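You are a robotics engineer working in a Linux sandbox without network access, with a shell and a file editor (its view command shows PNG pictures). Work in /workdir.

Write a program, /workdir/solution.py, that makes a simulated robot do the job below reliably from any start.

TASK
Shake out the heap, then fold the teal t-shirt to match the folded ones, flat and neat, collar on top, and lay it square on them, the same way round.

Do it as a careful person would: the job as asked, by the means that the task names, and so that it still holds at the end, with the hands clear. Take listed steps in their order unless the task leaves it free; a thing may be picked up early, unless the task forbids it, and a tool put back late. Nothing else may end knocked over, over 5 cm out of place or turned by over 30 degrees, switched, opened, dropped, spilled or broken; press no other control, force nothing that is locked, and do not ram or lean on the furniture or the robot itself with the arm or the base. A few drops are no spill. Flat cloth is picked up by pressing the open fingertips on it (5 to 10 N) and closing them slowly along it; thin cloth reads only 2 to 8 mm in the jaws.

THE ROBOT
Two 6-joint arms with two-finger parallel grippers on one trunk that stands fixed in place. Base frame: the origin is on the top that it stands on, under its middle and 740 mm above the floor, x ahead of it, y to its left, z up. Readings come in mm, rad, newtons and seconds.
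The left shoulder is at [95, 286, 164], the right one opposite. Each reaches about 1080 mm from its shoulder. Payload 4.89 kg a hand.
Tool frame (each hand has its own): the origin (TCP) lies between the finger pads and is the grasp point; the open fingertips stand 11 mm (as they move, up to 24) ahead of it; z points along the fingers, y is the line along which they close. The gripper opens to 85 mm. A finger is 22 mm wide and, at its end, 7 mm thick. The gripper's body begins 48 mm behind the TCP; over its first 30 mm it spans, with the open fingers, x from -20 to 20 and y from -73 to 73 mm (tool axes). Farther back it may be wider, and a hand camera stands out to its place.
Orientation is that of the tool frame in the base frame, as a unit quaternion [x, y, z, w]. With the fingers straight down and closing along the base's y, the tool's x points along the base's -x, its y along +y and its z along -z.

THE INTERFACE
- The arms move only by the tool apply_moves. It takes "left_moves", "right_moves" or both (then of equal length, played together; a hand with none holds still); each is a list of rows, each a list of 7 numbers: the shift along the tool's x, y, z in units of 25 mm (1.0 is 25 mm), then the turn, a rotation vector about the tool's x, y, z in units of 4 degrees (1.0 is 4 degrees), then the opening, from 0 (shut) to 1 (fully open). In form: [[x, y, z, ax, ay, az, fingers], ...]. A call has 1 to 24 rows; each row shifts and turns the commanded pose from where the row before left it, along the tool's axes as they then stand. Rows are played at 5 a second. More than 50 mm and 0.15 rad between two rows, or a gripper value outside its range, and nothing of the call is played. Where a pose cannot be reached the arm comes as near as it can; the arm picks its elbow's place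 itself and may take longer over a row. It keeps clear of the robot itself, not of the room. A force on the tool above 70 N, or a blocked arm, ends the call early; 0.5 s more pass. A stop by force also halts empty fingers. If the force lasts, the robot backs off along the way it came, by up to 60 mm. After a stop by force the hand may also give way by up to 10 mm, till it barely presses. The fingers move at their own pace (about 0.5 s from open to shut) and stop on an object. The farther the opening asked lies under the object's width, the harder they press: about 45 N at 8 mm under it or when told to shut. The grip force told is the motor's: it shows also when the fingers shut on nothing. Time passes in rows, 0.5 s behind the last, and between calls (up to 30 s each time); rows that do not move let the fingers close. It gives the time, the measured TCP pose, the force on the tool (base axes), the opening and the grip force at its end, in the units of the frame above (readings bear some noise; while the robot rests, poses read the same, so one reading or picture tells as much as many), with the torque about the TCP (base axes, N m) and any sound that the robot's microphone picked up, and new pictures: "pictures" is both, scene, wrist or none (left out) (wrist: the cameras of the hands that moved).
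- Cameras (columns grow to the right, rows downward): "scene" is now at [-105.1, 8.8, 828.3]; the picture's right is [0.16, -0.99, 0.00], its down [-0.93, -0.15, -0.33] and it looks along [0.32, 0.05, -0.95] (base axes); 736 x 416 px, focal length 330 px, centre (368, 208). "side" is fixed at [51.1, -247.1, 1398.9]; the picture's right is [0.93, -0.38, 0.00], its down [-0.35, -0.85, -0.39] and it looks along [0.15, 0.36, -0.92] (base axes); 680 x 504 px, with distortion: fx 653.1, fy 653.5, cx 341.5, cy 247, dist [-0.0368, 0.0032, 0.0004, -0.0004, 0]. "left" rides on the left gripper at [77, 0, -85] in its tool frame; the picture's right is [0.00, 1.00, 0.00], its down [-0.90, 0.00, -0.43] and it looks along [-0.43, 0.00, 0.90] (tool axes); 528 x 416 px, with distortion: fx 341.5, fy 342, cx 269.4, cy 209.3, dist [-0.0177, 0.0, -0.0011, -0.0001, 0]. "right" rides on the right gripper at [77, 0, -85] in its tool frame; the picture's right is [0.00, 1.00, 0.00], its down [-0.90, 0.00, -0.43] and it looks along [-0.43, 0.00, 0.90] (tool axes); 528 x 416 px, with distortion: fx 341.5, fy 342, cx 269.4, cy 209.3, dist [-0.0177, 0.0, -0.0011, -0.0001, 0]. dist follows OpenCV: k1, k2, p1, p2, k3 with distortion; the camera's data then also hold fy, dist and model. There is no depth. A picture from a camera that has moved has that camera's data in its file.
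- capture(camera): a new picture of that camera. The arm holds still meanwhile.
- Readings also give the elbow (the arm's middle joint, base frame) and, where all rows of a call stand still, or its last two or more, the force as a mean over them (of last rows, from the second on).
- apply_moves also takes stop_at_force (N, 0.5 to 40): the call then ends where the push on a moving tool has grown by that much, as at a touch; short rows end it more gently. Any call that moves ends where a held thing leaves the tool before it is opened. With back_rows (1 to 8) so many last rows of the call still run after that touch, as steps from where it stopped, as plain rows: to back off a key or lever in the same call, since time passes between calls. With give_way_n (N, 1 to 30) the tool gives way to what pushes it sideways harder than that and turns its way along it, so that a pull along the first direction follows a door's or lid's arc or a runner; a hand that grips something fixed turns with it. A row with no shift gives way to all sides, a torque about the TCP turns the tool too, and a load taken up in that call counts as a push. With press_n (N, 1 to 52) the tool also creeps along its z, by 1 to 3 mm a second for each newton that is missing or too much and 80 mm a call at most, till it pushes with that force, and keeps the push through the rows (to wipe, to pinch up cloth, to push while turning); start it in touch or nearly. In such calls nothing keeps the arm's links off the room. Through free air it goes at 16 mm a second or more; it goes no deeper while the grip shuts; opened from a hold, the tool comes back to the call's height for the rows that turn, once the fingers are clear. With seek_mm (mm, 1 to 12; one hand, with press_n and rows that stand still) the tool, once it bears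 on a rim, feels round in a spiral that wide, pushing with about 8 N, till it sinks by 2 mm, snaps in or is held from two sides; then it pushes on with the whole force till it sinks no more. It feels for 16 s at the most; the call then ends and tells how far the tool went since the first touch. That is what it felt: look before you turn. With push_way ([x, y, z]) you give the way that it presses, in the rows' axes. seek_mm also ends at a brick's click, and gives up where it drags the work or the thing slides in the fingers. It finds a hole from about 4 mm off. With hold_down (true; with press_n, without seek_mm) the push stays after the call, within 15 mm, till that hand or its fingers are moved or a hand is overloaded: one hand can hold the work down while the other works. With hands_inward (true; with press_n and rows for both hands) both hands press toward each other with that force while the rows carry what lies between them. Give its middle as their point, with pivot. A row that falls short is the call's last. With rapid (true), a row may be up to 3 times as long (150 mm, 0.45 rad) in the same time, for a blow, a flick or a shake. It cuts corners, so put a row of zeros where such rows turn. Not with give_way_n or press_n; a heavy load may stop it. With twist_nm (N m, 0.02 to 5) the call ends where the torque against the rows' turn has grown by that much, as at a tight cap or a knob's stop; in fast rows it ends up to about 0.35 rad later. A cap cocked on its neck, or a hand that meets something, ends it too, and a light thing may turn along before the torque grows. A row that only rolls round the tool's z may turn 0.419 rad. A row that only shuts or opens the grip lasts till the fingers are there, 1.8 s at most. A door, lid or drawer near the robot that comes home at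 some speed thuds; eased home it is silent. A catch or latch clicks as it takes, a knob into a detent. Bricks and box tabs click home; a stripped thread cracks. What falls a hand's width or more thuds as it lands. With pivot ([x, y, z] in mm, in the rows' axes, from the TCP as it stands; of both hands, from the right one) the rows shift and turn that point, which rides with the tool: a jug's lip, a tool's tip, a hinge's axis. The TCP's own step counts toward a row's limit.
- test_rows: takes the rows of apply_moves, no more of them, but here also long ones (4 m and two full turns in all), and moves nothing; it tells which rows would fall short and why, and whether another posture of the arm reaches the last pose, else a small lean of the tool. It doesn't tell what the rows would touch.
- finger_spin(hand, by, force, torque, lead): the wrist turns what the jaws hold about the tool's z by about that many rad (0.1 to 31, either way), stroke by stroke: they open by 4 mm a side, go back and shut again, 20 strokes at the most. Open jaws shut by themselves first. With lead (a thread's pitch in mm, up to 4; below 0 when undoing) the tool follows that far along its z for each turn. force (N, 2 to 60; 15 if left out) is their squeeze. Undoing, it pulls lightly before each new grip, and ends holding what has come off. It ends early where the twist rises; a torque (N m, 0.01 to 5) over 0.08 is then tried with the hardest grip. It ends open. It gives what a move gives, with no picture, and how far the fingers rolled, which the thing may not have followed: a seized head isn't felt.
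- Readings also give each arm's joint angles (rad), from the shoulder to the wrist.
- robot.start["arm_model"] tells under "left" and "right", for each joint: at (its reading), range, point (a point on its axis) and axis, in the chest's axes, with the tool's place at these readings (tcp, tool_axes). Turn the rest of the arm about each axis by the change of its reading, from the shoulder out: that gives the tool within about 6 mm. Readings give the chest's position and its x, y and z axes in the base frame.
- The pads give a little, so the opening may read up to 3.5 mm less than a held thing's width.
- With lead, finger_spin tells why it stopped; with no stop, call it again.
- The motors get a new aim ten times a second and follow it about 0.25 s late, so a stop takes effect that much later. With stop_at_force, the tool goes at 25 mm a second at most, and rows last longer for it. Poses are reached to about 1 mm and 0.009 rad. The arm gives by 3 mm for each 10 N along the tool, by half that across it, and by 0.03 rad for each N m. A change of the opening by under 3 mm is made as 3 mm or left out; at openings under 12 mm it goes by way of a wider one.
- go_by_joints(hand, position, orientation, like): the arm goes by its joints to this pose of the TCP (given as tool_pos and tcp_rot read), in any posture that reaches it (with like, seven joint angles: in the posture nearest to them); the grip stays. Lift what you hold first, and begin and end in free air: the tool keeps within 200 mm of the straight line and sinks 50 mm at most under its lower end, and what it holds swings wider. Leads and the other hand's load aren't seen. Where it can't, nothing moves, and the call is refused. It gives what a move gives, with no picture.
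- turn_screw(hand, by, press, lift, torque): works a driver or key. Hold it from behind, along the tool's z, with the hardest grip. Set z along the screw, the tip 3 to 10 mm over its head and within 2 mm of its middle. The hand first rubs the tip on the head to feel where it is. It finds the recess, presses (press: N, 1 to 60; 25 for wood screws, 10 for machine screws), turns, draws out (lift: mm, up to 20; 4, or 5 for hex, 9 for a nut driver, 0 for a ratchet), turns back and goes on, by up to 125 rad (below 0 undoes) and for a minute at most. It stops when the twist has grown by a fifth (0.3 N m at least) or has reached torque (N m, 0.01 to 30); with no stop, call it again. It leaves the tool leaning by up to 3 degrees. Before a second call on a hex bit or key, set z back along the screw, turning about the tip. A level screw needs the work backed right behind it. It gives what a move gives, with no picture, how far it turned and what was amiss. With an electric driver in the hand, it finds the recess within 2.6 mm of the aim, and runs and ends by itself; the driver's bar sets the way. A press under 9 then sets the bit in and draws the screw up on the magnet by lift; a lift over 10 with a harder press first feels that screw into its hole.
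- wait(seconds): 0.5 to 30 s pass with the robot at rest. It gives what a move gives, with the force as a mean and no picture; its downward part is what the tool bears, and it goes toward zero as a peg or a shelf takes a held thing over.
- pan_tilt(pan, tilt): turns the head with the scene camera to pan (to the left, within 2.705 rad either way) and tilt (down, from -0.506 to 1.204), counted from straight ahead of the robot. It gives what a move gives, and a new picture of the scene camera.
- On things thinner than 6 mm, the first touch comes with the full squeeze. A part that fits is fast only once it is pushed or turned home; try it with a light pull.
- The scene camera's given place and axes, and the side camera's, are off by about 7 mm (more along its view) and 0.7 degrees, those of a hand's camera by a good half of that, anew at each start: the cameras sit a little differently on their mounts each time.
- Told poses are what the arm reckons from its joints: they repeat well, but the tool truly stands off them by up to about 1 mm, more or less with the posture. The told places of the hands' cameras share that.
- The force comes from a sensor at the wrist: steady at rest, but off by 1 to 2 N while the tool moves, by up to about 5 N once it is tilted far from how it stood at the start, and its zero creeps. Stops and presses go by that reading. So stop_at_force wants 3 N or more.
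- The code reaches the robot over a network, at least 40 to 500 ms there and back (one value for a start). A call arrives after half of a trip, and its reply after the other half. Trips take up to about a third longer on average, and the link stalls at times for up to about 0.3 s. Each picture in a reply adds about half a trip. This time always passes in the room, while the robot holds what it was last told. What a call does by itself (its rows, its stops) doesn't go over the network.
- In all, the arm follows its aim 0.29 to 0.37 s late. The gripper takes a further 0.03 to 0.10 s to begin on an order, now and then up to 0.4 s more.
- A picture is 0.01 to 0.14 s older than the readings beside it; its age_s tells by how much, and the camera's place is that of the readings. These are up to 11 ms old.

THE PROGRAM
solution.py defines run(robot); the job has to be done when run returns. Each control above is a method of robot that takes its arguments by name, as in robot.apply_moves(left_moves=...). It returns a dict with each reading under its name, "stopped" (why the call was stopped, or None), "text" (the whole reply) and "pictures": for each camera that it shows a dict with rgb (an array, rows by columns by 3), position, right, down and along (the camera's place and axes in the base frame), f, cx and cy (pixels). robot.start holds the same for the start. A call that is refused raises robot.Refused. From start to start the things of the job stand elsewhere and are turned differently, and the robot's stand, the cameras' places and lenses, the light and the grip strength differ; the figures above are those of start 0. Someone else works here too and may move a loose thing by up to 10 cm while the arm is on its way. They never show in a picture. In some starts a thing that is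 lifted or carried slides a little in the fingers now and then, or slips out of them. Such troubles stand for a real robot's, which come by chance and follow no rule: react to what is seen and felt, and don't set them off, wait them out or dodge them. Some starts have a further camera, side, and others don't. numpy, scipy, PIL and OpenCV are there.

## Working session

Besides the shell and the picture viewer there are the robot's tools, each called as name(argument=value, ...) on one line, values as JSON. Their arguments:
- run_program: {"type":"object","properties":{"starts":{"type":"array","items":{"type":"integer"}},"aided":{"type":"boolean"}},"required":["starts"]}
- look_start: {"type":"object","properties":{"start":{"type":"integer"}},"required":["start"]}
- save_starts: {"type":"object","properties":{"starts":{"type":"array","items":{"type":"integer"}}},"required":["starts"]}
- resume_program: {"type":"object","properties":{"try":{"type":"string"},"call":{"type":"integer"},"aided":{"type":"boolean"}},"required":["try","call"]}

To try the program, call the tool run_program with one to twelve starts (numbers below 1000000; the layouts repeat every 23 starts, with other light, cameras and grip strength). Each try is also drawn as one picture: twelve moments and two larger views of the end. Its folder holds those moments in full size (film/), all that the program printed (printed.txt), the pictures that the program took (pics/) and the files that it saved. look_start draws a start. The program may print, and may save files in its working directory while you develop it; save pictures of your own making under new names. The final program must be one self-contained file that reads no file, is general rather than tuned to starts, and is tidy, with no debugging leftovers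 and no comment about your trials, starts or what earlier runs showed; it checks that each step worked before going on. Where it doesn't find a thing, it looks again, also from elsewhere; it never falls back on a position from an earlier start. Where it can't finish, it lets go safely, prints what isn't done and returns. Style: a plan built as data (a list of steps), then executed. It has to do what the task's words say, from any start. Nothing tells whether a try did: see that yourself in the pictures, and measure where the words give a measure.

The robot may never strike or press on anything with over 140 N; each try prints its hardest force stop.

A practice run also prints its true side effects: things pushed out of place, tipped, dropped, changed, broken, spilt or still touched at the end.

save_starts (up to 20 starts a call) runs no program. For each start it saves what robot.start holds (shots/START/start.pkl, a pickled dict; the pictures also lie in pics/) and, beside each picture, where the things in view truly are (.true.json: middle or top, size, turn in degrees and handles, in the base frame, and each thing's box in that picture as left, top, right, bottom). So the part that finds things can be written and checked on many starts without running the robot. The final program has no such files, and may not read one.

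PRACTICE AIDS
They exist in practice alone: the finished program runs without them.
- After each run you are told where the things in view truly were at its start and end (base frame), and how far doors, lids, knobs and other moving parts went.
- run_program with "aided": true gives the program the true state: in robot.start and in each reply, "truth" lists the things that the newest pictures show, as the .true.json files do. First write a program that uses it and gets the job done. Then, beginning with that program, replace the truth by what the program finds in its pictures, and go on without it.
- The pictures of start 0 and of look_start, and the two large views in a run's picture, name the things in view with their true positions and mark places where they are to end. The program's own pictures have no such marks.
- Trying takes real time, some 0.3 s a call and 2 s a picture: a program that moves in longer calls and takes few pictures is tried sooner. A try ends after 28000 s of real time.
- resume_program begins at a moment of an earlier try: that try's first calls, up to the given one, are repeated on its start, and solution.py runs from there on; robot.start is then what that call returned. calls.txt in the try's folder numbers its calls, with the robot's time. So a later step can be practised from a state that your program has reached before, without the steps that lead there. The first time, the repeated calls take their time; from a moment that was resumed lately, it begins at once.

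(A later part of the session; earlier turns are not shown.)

```bash
cd /workdir; export OMP_NUM_THREADS=1; export UP=1; (python3 dev/mock.py 6 > /tmp/m3.txt 2>&1 &  python3 dev/mock.py 22 > /tmp/m14.txt 2>&1; wait); cut -c1-200 /tmp/m3.txt /tmp/m14.txt; cut -c1-190 /tmp/mock/m_start6/log.txt | sed -n 38,140p
```

```text
== 6 clock 161 cpu 49
== 22 clock 164 cpu 53
#29 t=51.6 real=41 cpu=41  squeeze<pinch<take<spread_once<spread_out | l [327, 210, 3] F[0.0, 0.0, 0.0] w4.5 | r [471, -180, 3] F[0.0, 0.0, 0.0] w4.5
#30 t=54.3 real=41 cpu=41  hang<spread_once<spread_out | l [460, 262, 520] F[0.0, 0.0, 0.0] w4.5 | r [495, -136, 520] F[0.0, 0.0, 0.0] w4.5
#31 t=56.6 real=41 cpu=41  hang<spread_once<spread_out | l [457, 301, 520] F[0.0, 0.0, 0.0] w4.5 | r [498, -174, 520] F[0.0, 0.0, 0.0] w4.5 STOP force
#32 t=59.7 real=41 cpu=41  shake<hang<spread_once<spread_out | l [458, 291, 520] F[0.0, 0.0, 0.0] w4.5 | r [497, -164, 520] F[0.0, 0.0, 0.0] w4.5
     hang 238
#33 t=61.8 real=41 cpu=41  lay<spread_once<spread_out | l [635, 308, 520] F[0.0, 0.0, 0.0] w4.5 | r [675, -150, 520] F[0.0, 0.0, 0.0] w4.5
#34 t=65.5 real=41 cpu=41  put<lay<spread_once<spread_out | l [247, 174, 20] F[0.0, 0.0, 0.0] w4.5 | r [270, -85, 20] F[0.0, 0.0, 0.0] w4.5
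#35 t=66.4 real=41 cpu=41  grip<put<lay<spread_once<spread_out | l [247, 174, 20] F[0.0, 0.0, 0.0] w34.0 | r [270, -85, 20] F[0.0, 0.0, 0.0] w34.0
#36 t=67.5 real=41 cpu=41  put<lay<spread_once<spread_out | l [222, 171, 85] F[0.0, 0.0, 0.0] w34.0 | r [245, -88, 85] F[0.0, 0.0, 0.0] w34.0
     spread_once hung far tips 238 toil 3
#37 t=69.6 real=41 cpu=41  travel<look<see<spread_out | l [374, 26, 530] F[0.0, 0.0, 0.0] w85.0 | r [500, -470, 278] F[0.0, 0.0, 0.0] w85.0
#38 t=69.6 real=41 cpu=42 left look<see<spread_out
     find_neck [530.  68.] misfit 0.5 expected [533.  71.] area 132
     plan_lift ([[514.0, -72.0], [489.0, 203.0]], (None, True))
#39 t=72.5 real=42 cpu=43  travel<approach<pinch<take<lay_flat | l [489, 203, 43] F[0.0, 0.0, 0.0] w42.0 | r [514, -72, 43] F[0.0, 0.0, 0.0] w42.0
#40 t=73.4 real=42 cpu=43  approach<pinch<take<lay_flat | l [489, 203, 3] F[0.0, 0.0, 0.0] w42.0 | r [514, -72, 3] F[0.0, 0.0, 0.0] w42.0
#41 t=75.5 real=42 cpu=43  squeeze<pinch<take<lay_flat | l [489, 203, 3] F[0.0, 0.0, 0.0] w4.5 | r [514, -72, 3] F[0.0, 0.0, 0.0] w4.5
#42 t=77.8 real=42 cpu=43  hang<lay_flat | l [388, 302, 520] F[0.0, 0.0, 0.0] w4.5 | r [388, 42, 520] F[0.0, 0.0, 0.0] w4.5
#43 t=80.1 real=42 cpu=43  hang<lay_flat | l [388, 340, 520] F[0.0, 0.0, 0.0] w4.5 | r [388, 4, 520] F[0.0, 0.0, 0.0] w4.5 STOP force
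#44 t=83.2 real=42 cpu=43  shake<hang<lay_flat | l [388, 330, 520] F[0.0, 0.0, 0.0] w4.5 | r [388, 14, 520] F[0.0, 0.0, 0.0] w4.5
     hang 168
#45 t=85.7 real=42 cpu=43  lay<lay_flat | l [627, 334, 465] F[0.0, 0.0, 0.0] w4.5 | r [627, 10, 465] F[0.0, 0.0, 0.0] w4.5
#46 t=89.2 real=42 cpu=43  put<lay<lay_flat | l [182, 334, 14] F[0.0, 0.0, 0.0] w4.5 | r [182, 10, 14] F[0.0, 0.0, 0.0] w4.5
#47 t=90.1 real=42 cpu=43  grip<put<lay<lay_flat | l [182, 334, 14] F[0.0, 0.0, 0.0] w34.0 | r [182, 10, 14] F[0.0, 0.0, 0.0] w34.0
#48 t=91.6 real=42 cpu=43  put<lay<lay_flat | l [157, 334, 79] F[0.0, 0.0, 0.0] w34.0 | r [157, 10, 79] F[0.0, 0.0, 0.0] w34.0
#49 t=93.9 real=43 cpu=43  travel<look<see<check_flat | l [358, 215, 513] F[0.0, 0.0, 0.0] w85.0 | r [500, -470, 278] F[0.0, 0.0, 0.0] w85.0
#50 t=93.9 real=43 cpu=43 left look<see<check_flat
     flatness [2.244, 1.221, 1.692, 0.0, 259.409]
#51 t=96.8 real=43 cpu=44  travel<approach<pinch<fold<fold_side | l [229, 410, 47] F[0.0, 0.0, 0.0] w42.0 | r [575, 335, 44] F[0.0, 0.0, 0.0] w42.0
#52 t=97.7 real=43 cpu=44  approach<pinch<fold<fold_side | l [229, 410, 7] F[0.0, 0.0, 0.0] w42.0 | r [575, 335, 4] F[0.0, 0.0, 0.0] w42.0
#53 t=99.8 real=43 cpu=44  squeeze<pinch<fold<fold_side | l [230, 391, 7] F[0.0, 0.0, 0.0] w4.5 | r [576, 316, 4] F[0.0, 0.0, 0.0] w4.5
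#54 t=103.1 real=43 cpu=44  put<fold<fold_side | l [234, 155, 16] F[0.0, 0.0, 0.0] w4.5 | r [577, 243, 16] F[0.0, 0.0, 0.0] w4.5
#55 t=104.0 real=43 cpu=44  grip<put<fold<fold_side | l [234, 155, 16] F[0.0, 0.0, 0.0] w34.0 | r [577, 243, 16] F[0.0, 0.0, 0.0] w34.0
#56 t=105.1 real=43 cpu=44  put<fold<fold_side | l [234, 130, 81] F[0.0, 0.0, 0.0] w34.0 | r [577, 218, 81] F[0.0, 0.0, 0.0] w34.0
#57 t=108.2 real=44 cpu=44  travel<look<see<fold_side | l [385, 114, 562] F[0.0, 0.0, 0.0] w85.0 | r [500, -470, 278] F[0.0, 0.0, 0.0] w85.0
#58 t=108.2 real=44 cpu=44 left look<see<fold_side
#59 t=111.1 real=44 cpu=45  travel<approach<pinch<fold<fold_side | l [282, -60, 43] F[0.0, 0.0, 0.0] w42.0 | r [586, 12, 43] F[0.0, 0.0, 0.0] w42.0
#60 t=112.0 real=44 cpu=45  approach<pinch<fold<fold_side | l [282, -60, 3] F[0.0, 0.0, 0.0] w42.0 | r [586, 12, 3] F[0.0, 0.0, 0.0] w42.0
#61 t=114.1 real=44 cpu=45  squeeze<pinch<fold<fold_side | l [281, -42, 3] F[0.0, 0.0, 0.0] w4.5 | r [585, 30, 3] F[0.0, 0.0, 0.0] w4.5
#62 t=117.0 real=44 cpu=45  put<fold<fold_side | l [272, 156, 16] F[0.0, 0.0, 0.0] w4.5 | r [581, 111, 16] F[0.0, 0.0, 0.0] w4.5
#63 t=117.9 real=44 cpu=45  grip<put<fold<fold_side | l [272, 156, 16] F[0.0, 0.0, 0.0] w34.0 | r [581, 111, 16] F[0.0, 0.0, 0.0] w34.0
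#64 t=119.0 real=44 cpu=45  put<fold<fold_side | l [271, 181, 81] F[0.0, 0.0, 0.0] w34.0 | r [580, 136, 81] F[0.0, 0.0, 0.0] w34.0
#65 t=121.5 real=45 cpu=45  travel<look<see<fold_side | l [500, 470, 278] F[0.0, 0.0, 0.0] w85.0 | r [301, 130, 533] F[0.0, 0.0, 0.0] w85.0
#66 t=121.5 real=45 cpu=45 right look<see<fold_side
     fit_box [360. 166.] 182 size [459. 214.] out 10 in -10
#67 t=123.4 real=48 cpu=48  travel<approach<pinch<fold<fold_half | l [577, 257, 43] F[0.0, 0.0, 0.0] w42.0 | r [581, 73, 43] F[0.0, 0.0, 0.0] w42.0
#68 t=124.3 real=48 cpu=48  approach<pinch<fold<fold_half | l [577, 257, 3] F[0.0, 0.0, 0.0] w42.0 | r [581, 73, 3] F[0.0, 0.0, 0.0] w42.0
#69 t=126.4 real=48 cpu=48  squeeze<pinch<fold<fold_half | l [559, 256, 3] F[0.0, 0.0, 0.0] w4.5 | r [581, 91, 3] F[0.0, 0.0, 0.0] w4.5
#70 t=131.1 real=48 cpu=48  put<fold<fold_half | l [118, 243, 26] F[0.0, 0.0, 0.0] w4.5 | r [109, 77, 26] F[0.0, 0.0, 0.0] w4.5
#71 t=132.0 real=48 cpu=48  grip<put<fold<fold_half | l [118, 243, 26] F[0.0, 0.0, 0.0] w34.0 | r [109, 77, 26] F[0.0, 0.0, 0.0] w34.0
#72 t=135.9 real=48 cpu=49  travel<look<locate_pile<stack | l [500, 470, 278] F[0.0, 0.0, 0.0] w85.0 | r [115, -176, 520] F[0.0, 0.0, 0.0] w85.0
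#73 t=135.9 real=48 cpu=49 right look<locate_pile<stack
     measure_pile ([168.0, -214.0], np.float64(169.2))
#74 t=138.4 real=49 cpu=49  travel<look<see<stack | l [246, 199, 416] F[0.0, 0.0, 0.0] w85.0 | r [500, -470, 278] F[0.0, 0.0, 0.0] w85.0
#75 t=138.4 real=49 cpu=49 left look<see<stack
     fit_box [235. 163.] 182 size [227. 210.] out 2 in -2
#76 t=140.9 real=49 cpu=50  travel<approach<pinch<stack | l [335, 246, 52] F[0.0, 0.0, 0.0] w42.0 | r [341, 87, 52] F[0.0, 0.0, 0.0] w42.0
#77 t=141.8 real=49 cpu=50  approach<pinch<stack | l [335, 246, 12] F[0.0, 0.0, 0.0] w42.0 | r [341, 87, 12] F[0.0, 0.0, 0.0] w42.0
#78 t=143.9 real=49 cpu=50  squeeze<pinch<stack | l [318, 246, 17] F[0.0, 0.0, 0.0] w4.5 | r [323, 86, 17] F[0.0, 0.0, 0.0] w4.5
#79 t=149.4 real=49 cpu=50  stack | l [297, -157, 300] F[0.0, 0.0, 0.0] w4.5 | r [267, -314, 300] F[0.0, 0.0, 0.0] w4.5
#80 t=153.1 real=49 cpu=50  put<stack | l [82, -116, 68] F[0.0, 0.0, 0.0] w4.5 | r [52, -273, 68] F[0.0, 0.0, 0.0] w4.5
#81 t=154.0 real=49 cpu=50  grip<put<stack | l [82, -116, 68] F[0.0, 0.0, 0.0] w34.0 | r [52, -273, 68] F[0.0, 0.0, 0.0] w34.0
#82 t=155.1 real=49 cpu=50  put<stack | l [57, -111, 133] F[0.0, 0.0, 0.0] w34.0 | r [27, -269, 133] F[0.0, 0.0, 0.0] w34.0
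#83 t=157.8 real=50 cpu=50  travel<look<neatness<check_stack | l [500, 470, 278] F[0.0, 0.0, 0.0] w85.0 | r [30, -214, 556] F[0.0, 0.0, 0.0] w85.0
#84 t=157.8 real=50 cpu=50 right look<neatness<check_stack
     fit_box [ 164. -214.] 169 size [236. 208.] out 1 in -2
     neatness [-93.59, -3.55, 0.03, 0.01, 1.02]
#85 t=160.7 real=50 cpu=50  travel | l [510, 190, 298] F[0.0, 0.0, 0.0] w85.0 | r [510, -190, 298] F[0.0, 0.0, 0.0] w85.0
```

run_program(starts=[139,140,141,143,144,145,147,148,152,153,155,160], aided=true)

```text
start 139: the program ran to its end; ended at 820 s after 306 calls; force stops 0; side effects: none; picture: runs/023_start139/film.png
truly, at the start (base frame, mm): teal t-shirt middle [210.0, -130.0, 30.0], its own corners (two of the hem, then the upper outer ends) [[132.0, -111.0, 2.0], [200.0, -159.0, 5.0], [201.0, -216.0, 1.0], [152.0, -42.0, 1.0]], the middle of its top edge [310.0, -151.0, 9.0], 18% lying open
truly, at the end (base frame, mm): teal t-shirt middle [165.0, -55.0, 11.0], its own corners (two of the hem, then the upper outer ends) [[408.0, 8.0, 13.0], [285.0, -268.0, 2.0], [-20.0, -163.0, 15.0], [201.0, 65.0, 10.0]], the middle of its top edge [74.0, -30.0, 18.0], 59% lying open; folded teal t-shirt middle [315.0, 261.0, 40.0], turned 100.0 degrees; folded teal t-shirt middle [304.0, 249.0, 19.0], turned 98.0 degrees; shirt display board middle [311.0, 259.0, 5.0], turned 99.0 degrees
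spread it out: the shirt is still tangled
shake out the heap: the cloth is not in the fingers
shake out the heap: stopped in row 4 (right hand): the held thing left the tool; the commanded pose is now the measured one
shake it out from a tip: the cloth is not in the fingers
spread it out: the shirt is still tangled
spread it out: the shirt is still tangled
Not done: shake out the heap; push the pile aside if room is short; shake it out from a tip; spread it out; lay it face down; check that it lies flat; fold the right side in; fold the left side in; fold it in half; lay it on the pile; check it on the pile; push the pile back

start 140: the program ran to its end; ended at 778 s after 287 calls; force stops 0; side effects: none; picture: runs/023_start140/film.png
truly, at the start (base frame, mm): teal t-shirt middle [210.0, 12.0, 30.0], its own corners (two of the hem, then the upper outer ends) [[155.0, 72.0, 2.0], [185.0, -6.0, 5.0], [154.0, -53.0, 1.0], [211.0, 117.0, 1.0]], the middle of its top edge [280.0, -62.0, 9.0], 17% lying open; folded teal t-shirt middle [428.0, 330.0, 40.0], turned 32.0 degrees; folded teal t-shirt middle [423.0, 339.0, 19.0], turned 29.0 degrees; shirt display board middle [423.0, 334.0, 5.0], turned 31.0 degrees
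truly, at the end (base frame, mm): teal t-shirt middle [164.0, 31.0, 9.0], its own corners (two of the hem, then the upper outer ends) [[-46.0, 243.0, 1.0], [257.0, 202.0, 2.0], [294.0, -170.0, 11.0], [253.0, 149.0, 1.0]], the middle of its top edge [240.0, -129.0, 2.0], 49% lying open; folded teal t-shirt middle [433.0, 330.0, 40.0], turned 32.0 degrees; folded teal t-shirt middle [428.0, 338.0, 19.0], turned 29.0 degrees; shirt display board middle [428.0, 333.0, 5.0], turned 31.0 degrees
check that it lies flat: a sleeve is rolled in
check that it lies flat: the shirt does not lie flat and face down
check that it lies flat: the shirt does not lie flat and face down
spread it out: the shirt is still tangled
spread it out: the shirt is still tangled
Not done: shake out the heap; push the pile aside if room is short; shake it out from a tip; spread it out; lay it face down; check that it lies flat; fold the right side in; fold the left side in; fold it in half; lay it on the pile; check it on the pile; push the pile back

start 141: the program ran to its end; ended at 696 s after 221 calls; force stops 0; side effects: none; picture: runs/023_start141/film.png
truly, at the start (base frame, mm): teal t-shirt middle [217.0, 40.0, 30.0], its own corners (two of the hem, then the upper outer ends) [[176.0, 109.0, 2.0], [189.0, 27.0, 5.0], [148.0, -13.0, 1.0], [240.0, 142.0, 1.0]], the middle of its top edge [270.0, -47.0, 9.0], 18% lying open; folded teal t-shirt middle [432.0, 304.0, 40.0], turned 36.0 degrees; folded teal t-shirt middle [429.0, 314.0, 19.0], turned 34.0 degrees; shirt display board middle [427.0, 307.0, 5.0], turned 35.0 degrees
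truly, at the end (base frame, mm): teal t-shirt middle [283.0, 84.0, 26.0], its own corners (two of the hem, then the upper outer ends) [[251.0, -25.0, 2.0], [148.0, 59.0, 7.0], [390.0, 136.0, 37.0], [294.0, 74.0, 1.0]], the middle of its top edge [352.0, 144.0, 9.0], 26% lying open; folded teal t-shirt middle [429.0, 302.0, 40.0], turned 36.0 degrees; folded teal t-shirt middle [426.0, 312.0, 19.0], turned 33.0 degrees; shirt display board middle [424.0, 305.0, 5.0], turned 35.0 degrees
spread it out: the shirt is still tangled
spread it out: the cloth is not in the fingers
Not done: spread it out; lay it face down; check that it lies flat; fold the right side in; fold the left side in; fold it in half; lay it on the pile; check it on the pile; push the pile back

start 143: the program ran to its end; ended at 608 s after 221 calls; force stops 0; side effects: none; picture: runs/023_start143/film.png
truly, at the start (base frame, mm): teal t-shirt middle [189.0, -55.0, 30.0], its own corners (two of the hem, then the upper outer ends) [[114.0, -27.0, 2.0], [175.0, -82.0, 5.0], [169.0, -139.0, 1.0], [143.0, 39.0, 1.0]], the middle of its top edge [285.0, -89.0, 9.0], 18% lying open; folded teal t-shirt middle [193.0, 215.0, 40.0], turned 87.0 degrees; folded teal t-shirt middle [184.0, 215.0, 19.0], turned 85.0 degrees
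truly, at the end (base frame, mm): teal t-shirt middle [396.0, -243.0, 14.0], its own corners (two of the hem, then the upper outer ends) [[498.0, -349.0, 12.0], [536.0, -213.0, 11.0], [448.0, -192.0, 13.0], [383.0, -363.0, 1.0]], the middle of its top edge [518.0, -260.0, 2.0], 30% lying open; folded teal t-shirt middle [193.0, 215.0, 40.0], turned 87.0 degrees; folded teal t-shirt middle [184.0, 215.0, 19.0], turned 85.0 degrees
fold it in half: the shirt is not folded square
Not done: lay it on the pile; check it on the pile; push the pile back

start 144: the program ran to its end; ended at 621 s after 201 calls; force stops 0; side effects: none; picture: runs/023_start144/film.png
truly, at the start (base frame, mm): teal t-shirt middle [234.0, 190.0, 30.0], its own corners (two of the hem, then the upper outer ends) [[313.0, 179.0, 2.0], [241.0, 220.0, 5.0], [235.0, 277.0, 1.0], [299.0, 108.0, 1.0]], the middle of its top edge [132.0, 203.0, 9.0], 18% lying open
truly, at the end (base frame, mm): teal t-shirt middle [424.0, -17.0, 20.0], its own corners (two of the hem, then the upper outer ends) [[474.0, -132.0, 16.0], [488.0, 2.0, 32.0], [322.0, 101.0, 9.0], [543.0, 30.0, 12.0]], the middle of its top edge [421.0, 88.0, 2.0], 31% lying open; folded teal t-shirt middle [168.0, -214.0, 40.0], turned -101.0 degrees
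spread it out: the shirt is still tangled
spread it out: the cloth is not in the fingers
spread it out: the shirt is still tangled
Not done: spread it out; lay it face down; check that it lies flat; fold the right side in; fold the left side in; fold it in half; lay it on the pile; check it on the pile; push the pile back

start 145: the program ran to its end; ended at 648 s after 220 calls; force stops 0; side effects: fair board was pushed out of place; picture: runs/023_start145/film.png
truly, at the start (base frame, mm): teal t-shirt middle [181.0, -24.0, 30.0], its own corners (two of the hem, then the upper outer ends) [[143.0, 47.0, 2.0], [152.0, -36.0, 5.0], [110.0, -74.0, 1.0], [209.0, 77.0, 1.0]], the middle of its top edge [230.0, -114.0, 9.0], 18% lying open; folded teal t-shirt middle [459.0, 195.0, 40.0], turned 27.0 degrees; folded teal t-shirt middle [452.0, 201.0, 19.0], turned 24.0 degrees; shirt display board middle [454.0, 198.0, 5.0], turned 26.0 degrees
truly, at the end (base frame, mm): teal t-shirt middle [261.0, 49.0, 7.0], its own corners (two of the hem, then the upper outer ends) [[-10.0, 151.0, 2.0], [251.0, 341.0, 11.0], [448.0, 60.0, 1.0], [157.0, -164.0, 14.0]], the middle of its top edge [382.0, -91.0, 2.0], 79% lying open; folded teal t-shirt middle [439.0, 246.0, 40.0], turned 27.0 degrees; folded teal t-shirt middle [432.0, 253.0, 19.0], turned 24.0 degrees; shirt display board middle [435.0, 250.0, 5.0], turned 26.0 degrees
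spread it out: the shirt is still tangled
check that it lies flat: a sleeve is rolled in
Not done: check that it lies flat; fold the right side in; fold the left side in; fold it in half; lay it on the pile; check it on the pile; push the pile back

start 147: the program ran to its end; ended at 736 s after 217 calls; force stops 0; side effects: none; picture: runs/023_start147/film.png
truly, at the start (base frame, mm): teal t-shirt middle [174.0, -65.0, 30.0], its own corners (two of the hem, then the upper outer ends) [[165.0, 15.0, 2.0], [143.0, -64.0, 5.0], [90.0, -84.0, 1.0], [237.0, 19.0, 1.0]], the middle of its top edge [186.0, -166.0, 9.0], 18% lying open; folded teal t-shirt middle [521.0, 280.0, 40.0], turned 58.0 degrees; folded teal t-shirt middle [504.0, 279.0, 19.0], turned 56.0 degrees; shirt display board middle [515.0, 281.0, 5.0], turned 57.0 degrees
truly, at the end (base frame, mm): teal t-shirt middle [254.0, 143.0, 10.0], its own corners (two of the hem, then the upper outer ends) [[473.0, 117.0, 1.0], [280.0, -98.0, 8.0], [76.0, 99.0, 5.0], [326.0, 284.0, 33.0]], the middle of its top edge [191.0, 194.0, 16.0], 66% lying open; folded teal t-shirt middle [521.0, 285.0, 40.0], turned 59.0 degrees; folded teal t-shirt middle [505.0, 283.0, 19.0], turned 56.0 degrees; shirt display board middle [515.0, 286.0, 5.0], turned 58.0 degrees
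spread it out: the shirt is still tangled
spread it out: no free way for the arms
Not done: spread it out; lay it face down; check that it lies flat; fold the right side in; fold the left side in; fold it in half; lay it on the pile; check it on the pile; push the pile back

start 148: the program ran to its end; ended at 402 s after 134 calls; force stops 0; side effects: none; picture: runs/023_start148/film.png
truly, at the start (base frame, mm): teal t-shirt middle [150.0, -33.0, 30.0], its own corners (two of the hem, then the upper outer ends) [[100.0, 30.0, 2.0], [124.0, -49.0, 5.0], [89.0, -94.0, 1.0], [160.0, 71.0, 1.0]], the middle of its top edge [214.0, -112.0, 9.0], 18% lying open; folded teal t-shirt middle [334.0, 252.0, 40.0], turned 72.0 degrees; folded teal t-shirt middle [323.0, 251.0, 19.0], turned 70.0 degrees; shirt display board middle [328.0, 251.0, 5.0], turned 71.0 degrees
truly, at the end (base frame, mm): teal t-shirt middle [334.0, 251.0, 65.0], its own corners (two of the hem, then the upper outer ends) [[218.0, 234.0, 58.0], [282.0, 368.0, 64.0], [292.0, 253.0, 55.0], [279.0, 224.0, 58.0]], the middle of its top edge [222.0, 287.0, 52.0], 29% lying open; folded teal t-shirt middle [332.0, 255.0, 40.0], turned 73.0 degrees; folded teal t-shirt middle [321.0, 254.0, 19.0], turned 71.0 degrees; shirt display board middle [326.0, 255.0, 5.0], turned 72.0 degrees

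start 152: the program ran to its end; ended at 606 s after 207 calls; force stops 0; side effects: none; picture: runs/023_start152/film.png
truly, at the start (base frame, mm): teal t-shirt middle [288.0, -47.0, 30.0], its own corners (two of the hem, then the upper outer ends) [[209.0, -37.0, 2.0], [281.0, -77.0, 5.0], [287.0, -134.0, 1.0], [222.0, 34.0, 1.0]], the middle of its top edge [390.0, -59.0, 9.0], 18% lying open; folded teal t-shirt middle [311.0, 369.0, 40.0], turned 66.0 degrees; folded teal t-shirt middle [301.0, 365.0, 19.0], turned 64.0 degrees; shirt display board middle [305.0, 369.0, 5.0], turned 65.0 degrees
truly, at the end (base frame, mm): teal t-shirt middle [321.0, -5.0, 15.0], its own corners (two of the hem, then the upper outer ends) [[497.0, 122.0, 2.0], [217.0, 214.0, 9.0], [441.0, -41.0, 5.0], [322.0, -211.0, 7.0]], the middle of its top edge [185.0, -112.0, 20.0], 46% lying open; folded teal t-shirt middle [311.0, 369.0, 40.0], turned 66.0 degrees; folded teal t-shirt middle [301.0, 365.0, 19.0], turned 64.0 degrees; shirt display board middle [305.0, 369.0, 5.0], turned 65.0 degrees
spread it out: the shirt is still tangled
spread it out: the shirt is still tangled
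Not done: shake out the heap; push the pile aside if room is short; shake it out from a tip; spread it out; lay it face down; check that it lies flat; fold the right side in; fold the left side in; fold it in half; lay it on the pile; check it on the pile; push the pile back

start 153: the program ran to its end; ended at 702 s after 241 calls; force stops 0; side effects: none; picture: runs/023_start153/film.png
truly, at the start (base frame, mm): teal t-shirt middle [162.0, -21.0, 30.0], its own corners (two of the hem, then the upper outer ends) [[142.0, 57.0, 2.0], [131.0, -25.0, 5.0], [81.0, -52.0, 1.0], [213.0, 70.0, 1.0]], the middle of its top edge [188.0, -120.0, 9.0], 18% lying open; folded teal t-shirt middle [435.0, 225.0, 40.0], turned 52.0 degrees; folded teal t-shirt middle [419.0, 227.0, 19.0], turned 50.0 degrees; shirt display board middle [429.0, 226.0, 5.0], turned 51.0 degrees
truly, at the end (base frame, mm): teal t-shirt middle [194.0, 77.0, 14.0], its own corners (two of the hem, then the upper outer ends) [[261.0, 224.0, 23.0], [381.0, -10.0, 12.0], [191.0, -70.0, 44.0], [64.0, 185.0, 18.0]], the middle of its top edge [164.0, 106.0, 6.0], 42% lying open; folded teal t-shirt middle [437.0, 232.0, 40.0], turned 52.0 degrees; folded teal t-shirt middle [422.0, 233.0, 19.0], turned 49.0 degrees; shirt display board middle [432.0, 234.0, 5.0], turned 51.0 degrees
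spread it out: the shirt is still tangled
spread it out: the shirt is still tangled
spread it out: the shirt is still tangled
Not done: shake out the heap; push the pile aside if room is short; shake it out from a tip; spread it out; lay it face down; check that it lies flat; fold the right side in; fold the left side in; fold it in half; lay it on the pile; check it on the pile; push the pile back

start 155: the program ran to its end; ended at 663 s after 225 calls; force stops 0; side effects: none; picture: runs/023_start155/film.png
truly, at the start (base frame, mm): teal t-shirt middle [235.0, 21.0, 30.0], its own corners (two of the hem, then the upper outer ends) [[203.0, 94.0, 2.0], [205.0, 12.0, 5.0], [160.0, -23.0, 1.0], [271.0, 119.0, 1.0]], the middle of its top edge [276.0, -73.0, 9.0], 18% lying open; folded teal t-shirt middle [433.0, 185.0, 40.0], turned 43.0 degrees; folded teal t-shirt middle [425.0, 190.0, 19.0], turned 40.0 degrees; shirt display board middle [427.0, 187.0, 5.0], turned 42.0 degrees
truly, at the end (base frame, mm): teal t-shirt middle [293.0, 30.0, 9.0], its own corners (two of the hem, then the upper outer ends) [[21.0, 104.0, 10.0], [257.0, 295.0, 4.0], [430.0, 3.0, 15.0], [244.0, -210.0, 1.0]], the middle of its top edge [470.0, -98.0, -3.0], 68% lying open; folded teal t-shirt middle [435.0, 189.0, 40.0], turned 44.0 degrees; folded teal t-shirt middle [428.0, 194.0, 19.0], turned 41.0 degrees; shirt display board middle [430.0, 191.0, 5.0], turned 42.0 degrees
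spread it out: the shirt is still tangled
check that it lies flat: a sleeve is rolled in
Not done: check that it lies flat; fold the right side in; fold the left side in; fold it in half; lay it on the pile; check it on the pile; push the pile back

start 160: the program ran to its end; ended at 659 s after 250 calls; force stops 0; side effects: none; picture: runs/023_start160/film.png
truly, at the start (base frame, mm): teal t-shirt middle [234.0, 189.0, 30.0], its own corners (two of the hem, then the upper outer ends) [[315.0, 184.0, 2.0], [240.0, 219.0, 5.0], [229.0, 275.0, 1.0], [306.0, 112.0, 1.0]], the middle of its top edge [133.0, 193.0, 9.0], 18% lying open; folded teal t-shirt middle [182.0, -212.0, 40.0], turned -98.0 degrees
truly, at the end (base frame, mm): teal t-shirt middle [371.0, 85.0, 11.0], its own corners (two of the hem, then the upper outer ends) [[283.0, -29.0, 22.0], [241.0, 160.0, 13.0], [396.0, 181.0, 1.0], [520.0, 40.0, 20.0]], the middle of its top edge [503.0, 118.0, 10.0], 51% lying open; folded teal t-shirt middle [182.0, -212.0, 40.0], turned -98.0 degrees; folded teal t-shirt middle [191.0, -216.0, 19.0], turned -101.0 degrees
check that it lies flat: the shirt does not lie flat and face down
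fold the right side in: an arm fell short
fold the right side in: an arm fell short
fold the right side in: the arms have no room to take the cloth there
spread it out: the shirt is still tangled
spread it out: the shirt is still tangled
Not done: shake out the heap; push the pile aside if room is short; shake it out from a tip; spread it out; lay it face down; check that it lies flat; fold the right side in; fold the left side in; fold it in half; lay it on the pile; check it on the pile; push the pile back
```

```bash
cd /workdir; for d in runs/023_*; do echo "== $d"; grep -E "spread_once hung|^!!|flatness|neatness \[|fit_box" $d/log.txt | sed -E 's/ +spread_once hung //; s/ toil [0-9]+//' | tr '\n' ';' | cut -c1-1500; echo; done; cat dev/v3.py
```

```text
== runs/023_start139
far tips 263;hem 173;shoulders 146;far tips 223;near tips 169;shoulders 148;far tips 263;!! spread it out: the shirt is still tangled;!! shake out the heap: the cloth is not in the fingers;!! shake out the heap: stopped in row 4 (right hand): the held thing left the tool; the commanded pose is now the measured one;!! shake it out from a tip: the cloth is not in the fingers;far tips 245;near tips 139;far tips 210;!! spread it out: the shirt is still tangled;far tips 284;far tips 256;hem 174;shoulders 136;far tips 208;near tips 178;shoulders 148;!! spread it out: the shirt is still tangled;!! Not done: shake out the heap; push the pile aside if room is short; shake it out from a tip; spread it out; lay it face down; check that it lies flat; fold the right side in; fold the left side in; fold it in half; lay it on the pile; check it on the pile; push the pile back;

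== runs/023_start140
far tips 272;shoulders 127;hem 159;     flatness [7.256, 3.848, 6.246, 0.005, 219.507];!! check that it lies flat: a sleeve is rolled in;     flatness [4.841, 3.432, 28.464, 0.004, 235.649];!! check that it lies flat: the shirt does not lie flat and face down;     flatness [8.142, 4.516, 53.135, 0.008, 229.601];!! check that it lies flat: the shirt does not lie flat and face down;shoulders 196;hem 168;far tips 224;near tips 171;!! spread it out: the shirt is still tangled;far tips 270;far tips 256;hem 162;shoulders 144;far tips 247;near tips 165;far tips 242;!! spread it out: the shirt is still tangled;!! Not done: shake out the heap; push the pile aside if room is short; shake it out from a tip; spread it out; lay it face down; check that it lies flat; fold the right side in; fold the left side in; fold it in half; lay it on the pile; check it on the pile; push the pile back;

== runs/023_start141
far tips 265;far tips 209;shoulders 140;far tips 254;near tips 192;shoulders 154;hem 171;!! spread it out: the shirt is still tangled;far tips 267;far tips 257;hem 170;shoulders 143;!! spread it out: the cloth is not in the fingers;!! Not done: spread it out; lay it face down; check that it lies flat; fold the right side in; fold the left side in; fold it in half; lay it on the pile; check it on the pile; push the pile back;

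== runs/023_start143
far tips 257;near tips 149;shoulders 121;far tips 199;near tips 214;hem 159;     flatness [8.545, 5.783, 10.542, 0.016, 170.482];     fit_box [ 270. -195.] -17 size [460. 213.] out 27 in -25;!! fold it in half: the shirt is not folded square;far tips 272;hem 174;     flatness [8.654, 4.279, 14.822, 0.011, 173.336];     fit_box [ 269. -201.] -18 size [459. 210.] out 20 in -22;!! Not done: lay it on the pile; check it on the pile; push the pile back;

== runs/023_start144
far tips 273;hem 180;far tips 238;near tips 137;far tips 195;hem 153;far tips 219;!! spread it out: the shirt is still tangled;far tips 259;!! spread it out: the cloth is not in the fingers;far tips 221;near tips 129;!! spread it out: the shirt is still tangled;!! Not done: spread it out; lay it face down; check that it lies flat; fold the right side in; fold the left side in; fold it in half; lay it on the pile; check it on the pile; push the pile back;

== runs/023_start145
far tips 260;near tips 147;far tips 259;near tips 190;far tips 232;!! spread it out: the shirt is still tangled;far tips 271;far tips 191;near tips 231;hem 174;     flatness [5.139, 5.677, 15.882, 0.007, 219.536];!! check that it lies flat: a sleeve is rolled in;!! Not done: check that it lies flat; fold the right side in; fold the left side in; fold it in half; lay it on the pile; check it on the pile; push the pile back;

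== runs/023_start147
far tips 269;far tips 241;near tips 182;hem 173;shoulders 147;far tips 270;far tips 213;!! spread it out: the shirt is still tangled;far tips 239;near tips 191;far tips 240;hem 176;shoulders 151;!! spread it out: no free way for the arms;!! Not done: spread it out; lay it face down; check that it lies flat; fold the right side in; fold the left side in; fold it in half; lay it on the pile; check it on the pile; push the pile back;

== runs/023_start148
far tips 270;far tips 253;hem 163;     flatness [5.138, 2.769, 13.562, 0.009, 223.583];     fit_box [260.  83.] -48 size [462. 211.] out 10 in -12;     fit_box [350. -17.] -50 size [219. 212.] out 10 in -15;     fit_box [401. 484.] 342 size [224. 219.] out 9 in -11;     neatness [-111.07, 2.78, -0.01, 8.21, 8.74];

== runs/023_start152
far tips 264;near tips 156;far tips 221;near tips 146;far tips 239;!! spread it out: the shirt is still tangled;far tips 254;near tips 161;far tips 242;hem 188;shoulders 147;hem 139;far tips 254;!! spread it out: the shirt is still tangled;!! Not done: shake out the heap; push the pile aside if room is short; shake it out from a tip; spread it out; lay it face down; check that it lies flat; fold the right side in; fold the left side in; fold it in half; lay it on the pile; check it on the pile; push the pile back;

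== runs/023_start153
far tips 252;near tips 150;far tips 214;!! spread it out: the shirt is still tangled;far tips 255;near tips 194;far tips 231;near tips 191;far tips 236;!! spread it out: the shirt is still tangled;far tips 246;near tips 157;far tips 212;near tips 189;far tips 222;!! spread it out: the shirt is still tangled;!! Not done: shake out the heap; push the pile aside if room is short; shake it out from a tip; spread it out; lay it face down; check that it lies flat; fold the right side in; fold the left side in; fold it in half; lay it on the pile; check it on the pile; push the pile back;

== runs/023_start155
far tips 258;shoulders 144;far tips 133;near tips 227;far tips 272;shoulders 147;far tips 250;!! spread it out: the shirt is still tangled;far tips 251;hem 176;     flatness [3.194, 2.665, 7.325, 0.002, 191.918];!! check that it lies flat: a sleeve is rolled in;!! Not done: check that it lies flat; fold the right side in; fold the left side in; fold it in half; lay it on the pile; check it on the pile; push the pile back;

== runs/023_start160
far tips 273;far tips 252;hem 171;     flatness [17.816, 11.679, 11.983, 0.097, 194.412];!! check that it lies flat: the shirt does not lie flat and face down;     flatness [4.398, 3.53, 3.967, 0.027, 239.954];!! fold the right side in: an arm fell short;!! fold the right side in: an arm fell short;!! fold the right side in: the arms have no room to take the cloth there;far tips 238;near tips 147;far tips 219;!! spread it out: the shirt is still tangled;far tips 269;far tips 226;near tips 147;far tips 219;near tips 163;!! spread it out: the shirt is still tangled;!! Not done: shake out the heap; push the pile aside if room is short; shake it out from a tip; spread it out; lay it face down; check that it lies flat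; fold the right side in; fold the left side in; fold it in half; lay it on the pile; check it on the pile; push the pile back;

# usage: v3.py cols scale rundirs... : each look at the loose shirt with the grips then taken
exec(open('/workdir/dev/lib.py').read())
import os,re
cols,scale=int(sys.argv[1]),float(sys.argv[2]); ims=[];labs=[]; HALF=int(os.environ.get('HALF',300)); SKIP=int(os.environ.get('SKIP',0))
def fr(t): return None if t is None else Frame(t[:2],t[2])
for pat in sys.argv[3:]:
  for d in sorted(glob.glob(pat if pat[0]=='/' else '/workdir/runs/'+pat),key=lambda d:(d.split('start')[0],int(d.split('start')[1]))):
    n0=len(ims); log=open(d+'/log.txt').read().splitlines(); shots=[]; cur=None
    for l in log:
        m=re.match(r'#(\d+) t=([\d.]+) real=\d+ cpu=\d+ (\w*) (\S*)(.*)',l)
        if not m: continue
        if m[3] in('left','right') and re.search('see<(shake|lay_flat|check_flat|lift_heap|hang_by|spread_out)',m[4]):
            if cur is None or cur['grips'] or cur['n']<int(m[1])-2: cur=dict(n=int(m[1]),cam=m[3],grips=[],by='',t=m[2]); shots.append(cur)
        elif cur and re.match('pinch<|squeeze<|grip<lift_heap',m[4]):
            for h,x,y,z,w in re.findall(r'\| (\w) \[(-?\d+), (-?\d+), (-?\d+)\] F\[.*?\] w([\d.]+)',m[5]):
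                if float(w)<25 and int(z)<60 and re.search('shake|lay_flat|lift_heap|hang_by|spread_out',m[4]): cur['grips'].append((h,int(x),int(y),float(w))); cur['by']=m[4].split('<')[-1]
    for s in shots[SKIP:]:
        f=d+'/p%03d_%s.pkl'%(s['n'],s['cam']); p=pickle.load(open(f,'rb')); F={k:fr(v) for k,v in p['frames'].items()}; pile=fr(p['pile'])
        v=load(f,4.); im=v.rgb[...,::-1].copy(); m=blobs(solid(v)&~filled(pile(CORNERS*(PILE_HALF+20))))[0]; L=outline(m); pr=find_print(v,m); i,sc=find_neck(L,pr and pr(HALF_EDGE[0])); lab=f'{"P" if pr else "-"}{sc:.1f}'
        cv2.circle(im,tuple(px(L[i]).tolist()),3,(255,255,255),-1)
        for h,x,y,w in s['grips']: cv2.circle(im,tuple(px([x,y]).tolist()),8,(0,255,0) if h=='l' else (0,140,255),2 if w>1 else 1)
        T=p['state'].get('truth') or []
        for t in (T if isinstance(T,list) else T['things']):
            if t['name']=='teal t-shirt':
                for j,P in enumerate(t['own_corners']+[t['neck']]): cv2.drawMarker(im,tuple(px(P).tolist()),[(0,0,255),(0,0,255),(0,255,255),(0,255,255),(255,0,255)][j],cv2.MARKER_CROSS,11,2)
        C=Frame((GRID[m].min(0)+GRID[m].max(0))/2,0)
        a=np.arange(HALF,-HALF,-2/scale); c=((C(np.stack(np.meshgrid(a,a,indexing='ij'),-1))-CORNER)/CELL).astype(np.float32)
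        ims.append(cv2.remap(im,c[...,1],c[...,0],cv2.INTER_AREA)); labs.append(d.split('start')[1]+'#%d %s %s'%(s['n'],s['by'][:3],lab))
    while len(ims)%cols: ims.append(np.zeros((9,9,3),np.uint8)); labs.append('')
mont(ims,'/workdir/dev/a.png',cols,1,labs)
```

```bash
cd /workdir; export OMP_NUM_THREADS=1; SKIP=2 python3 dev/v3.py 9 0.7 023_start139 023_start141 023_start152
```

```text
(no output)
```

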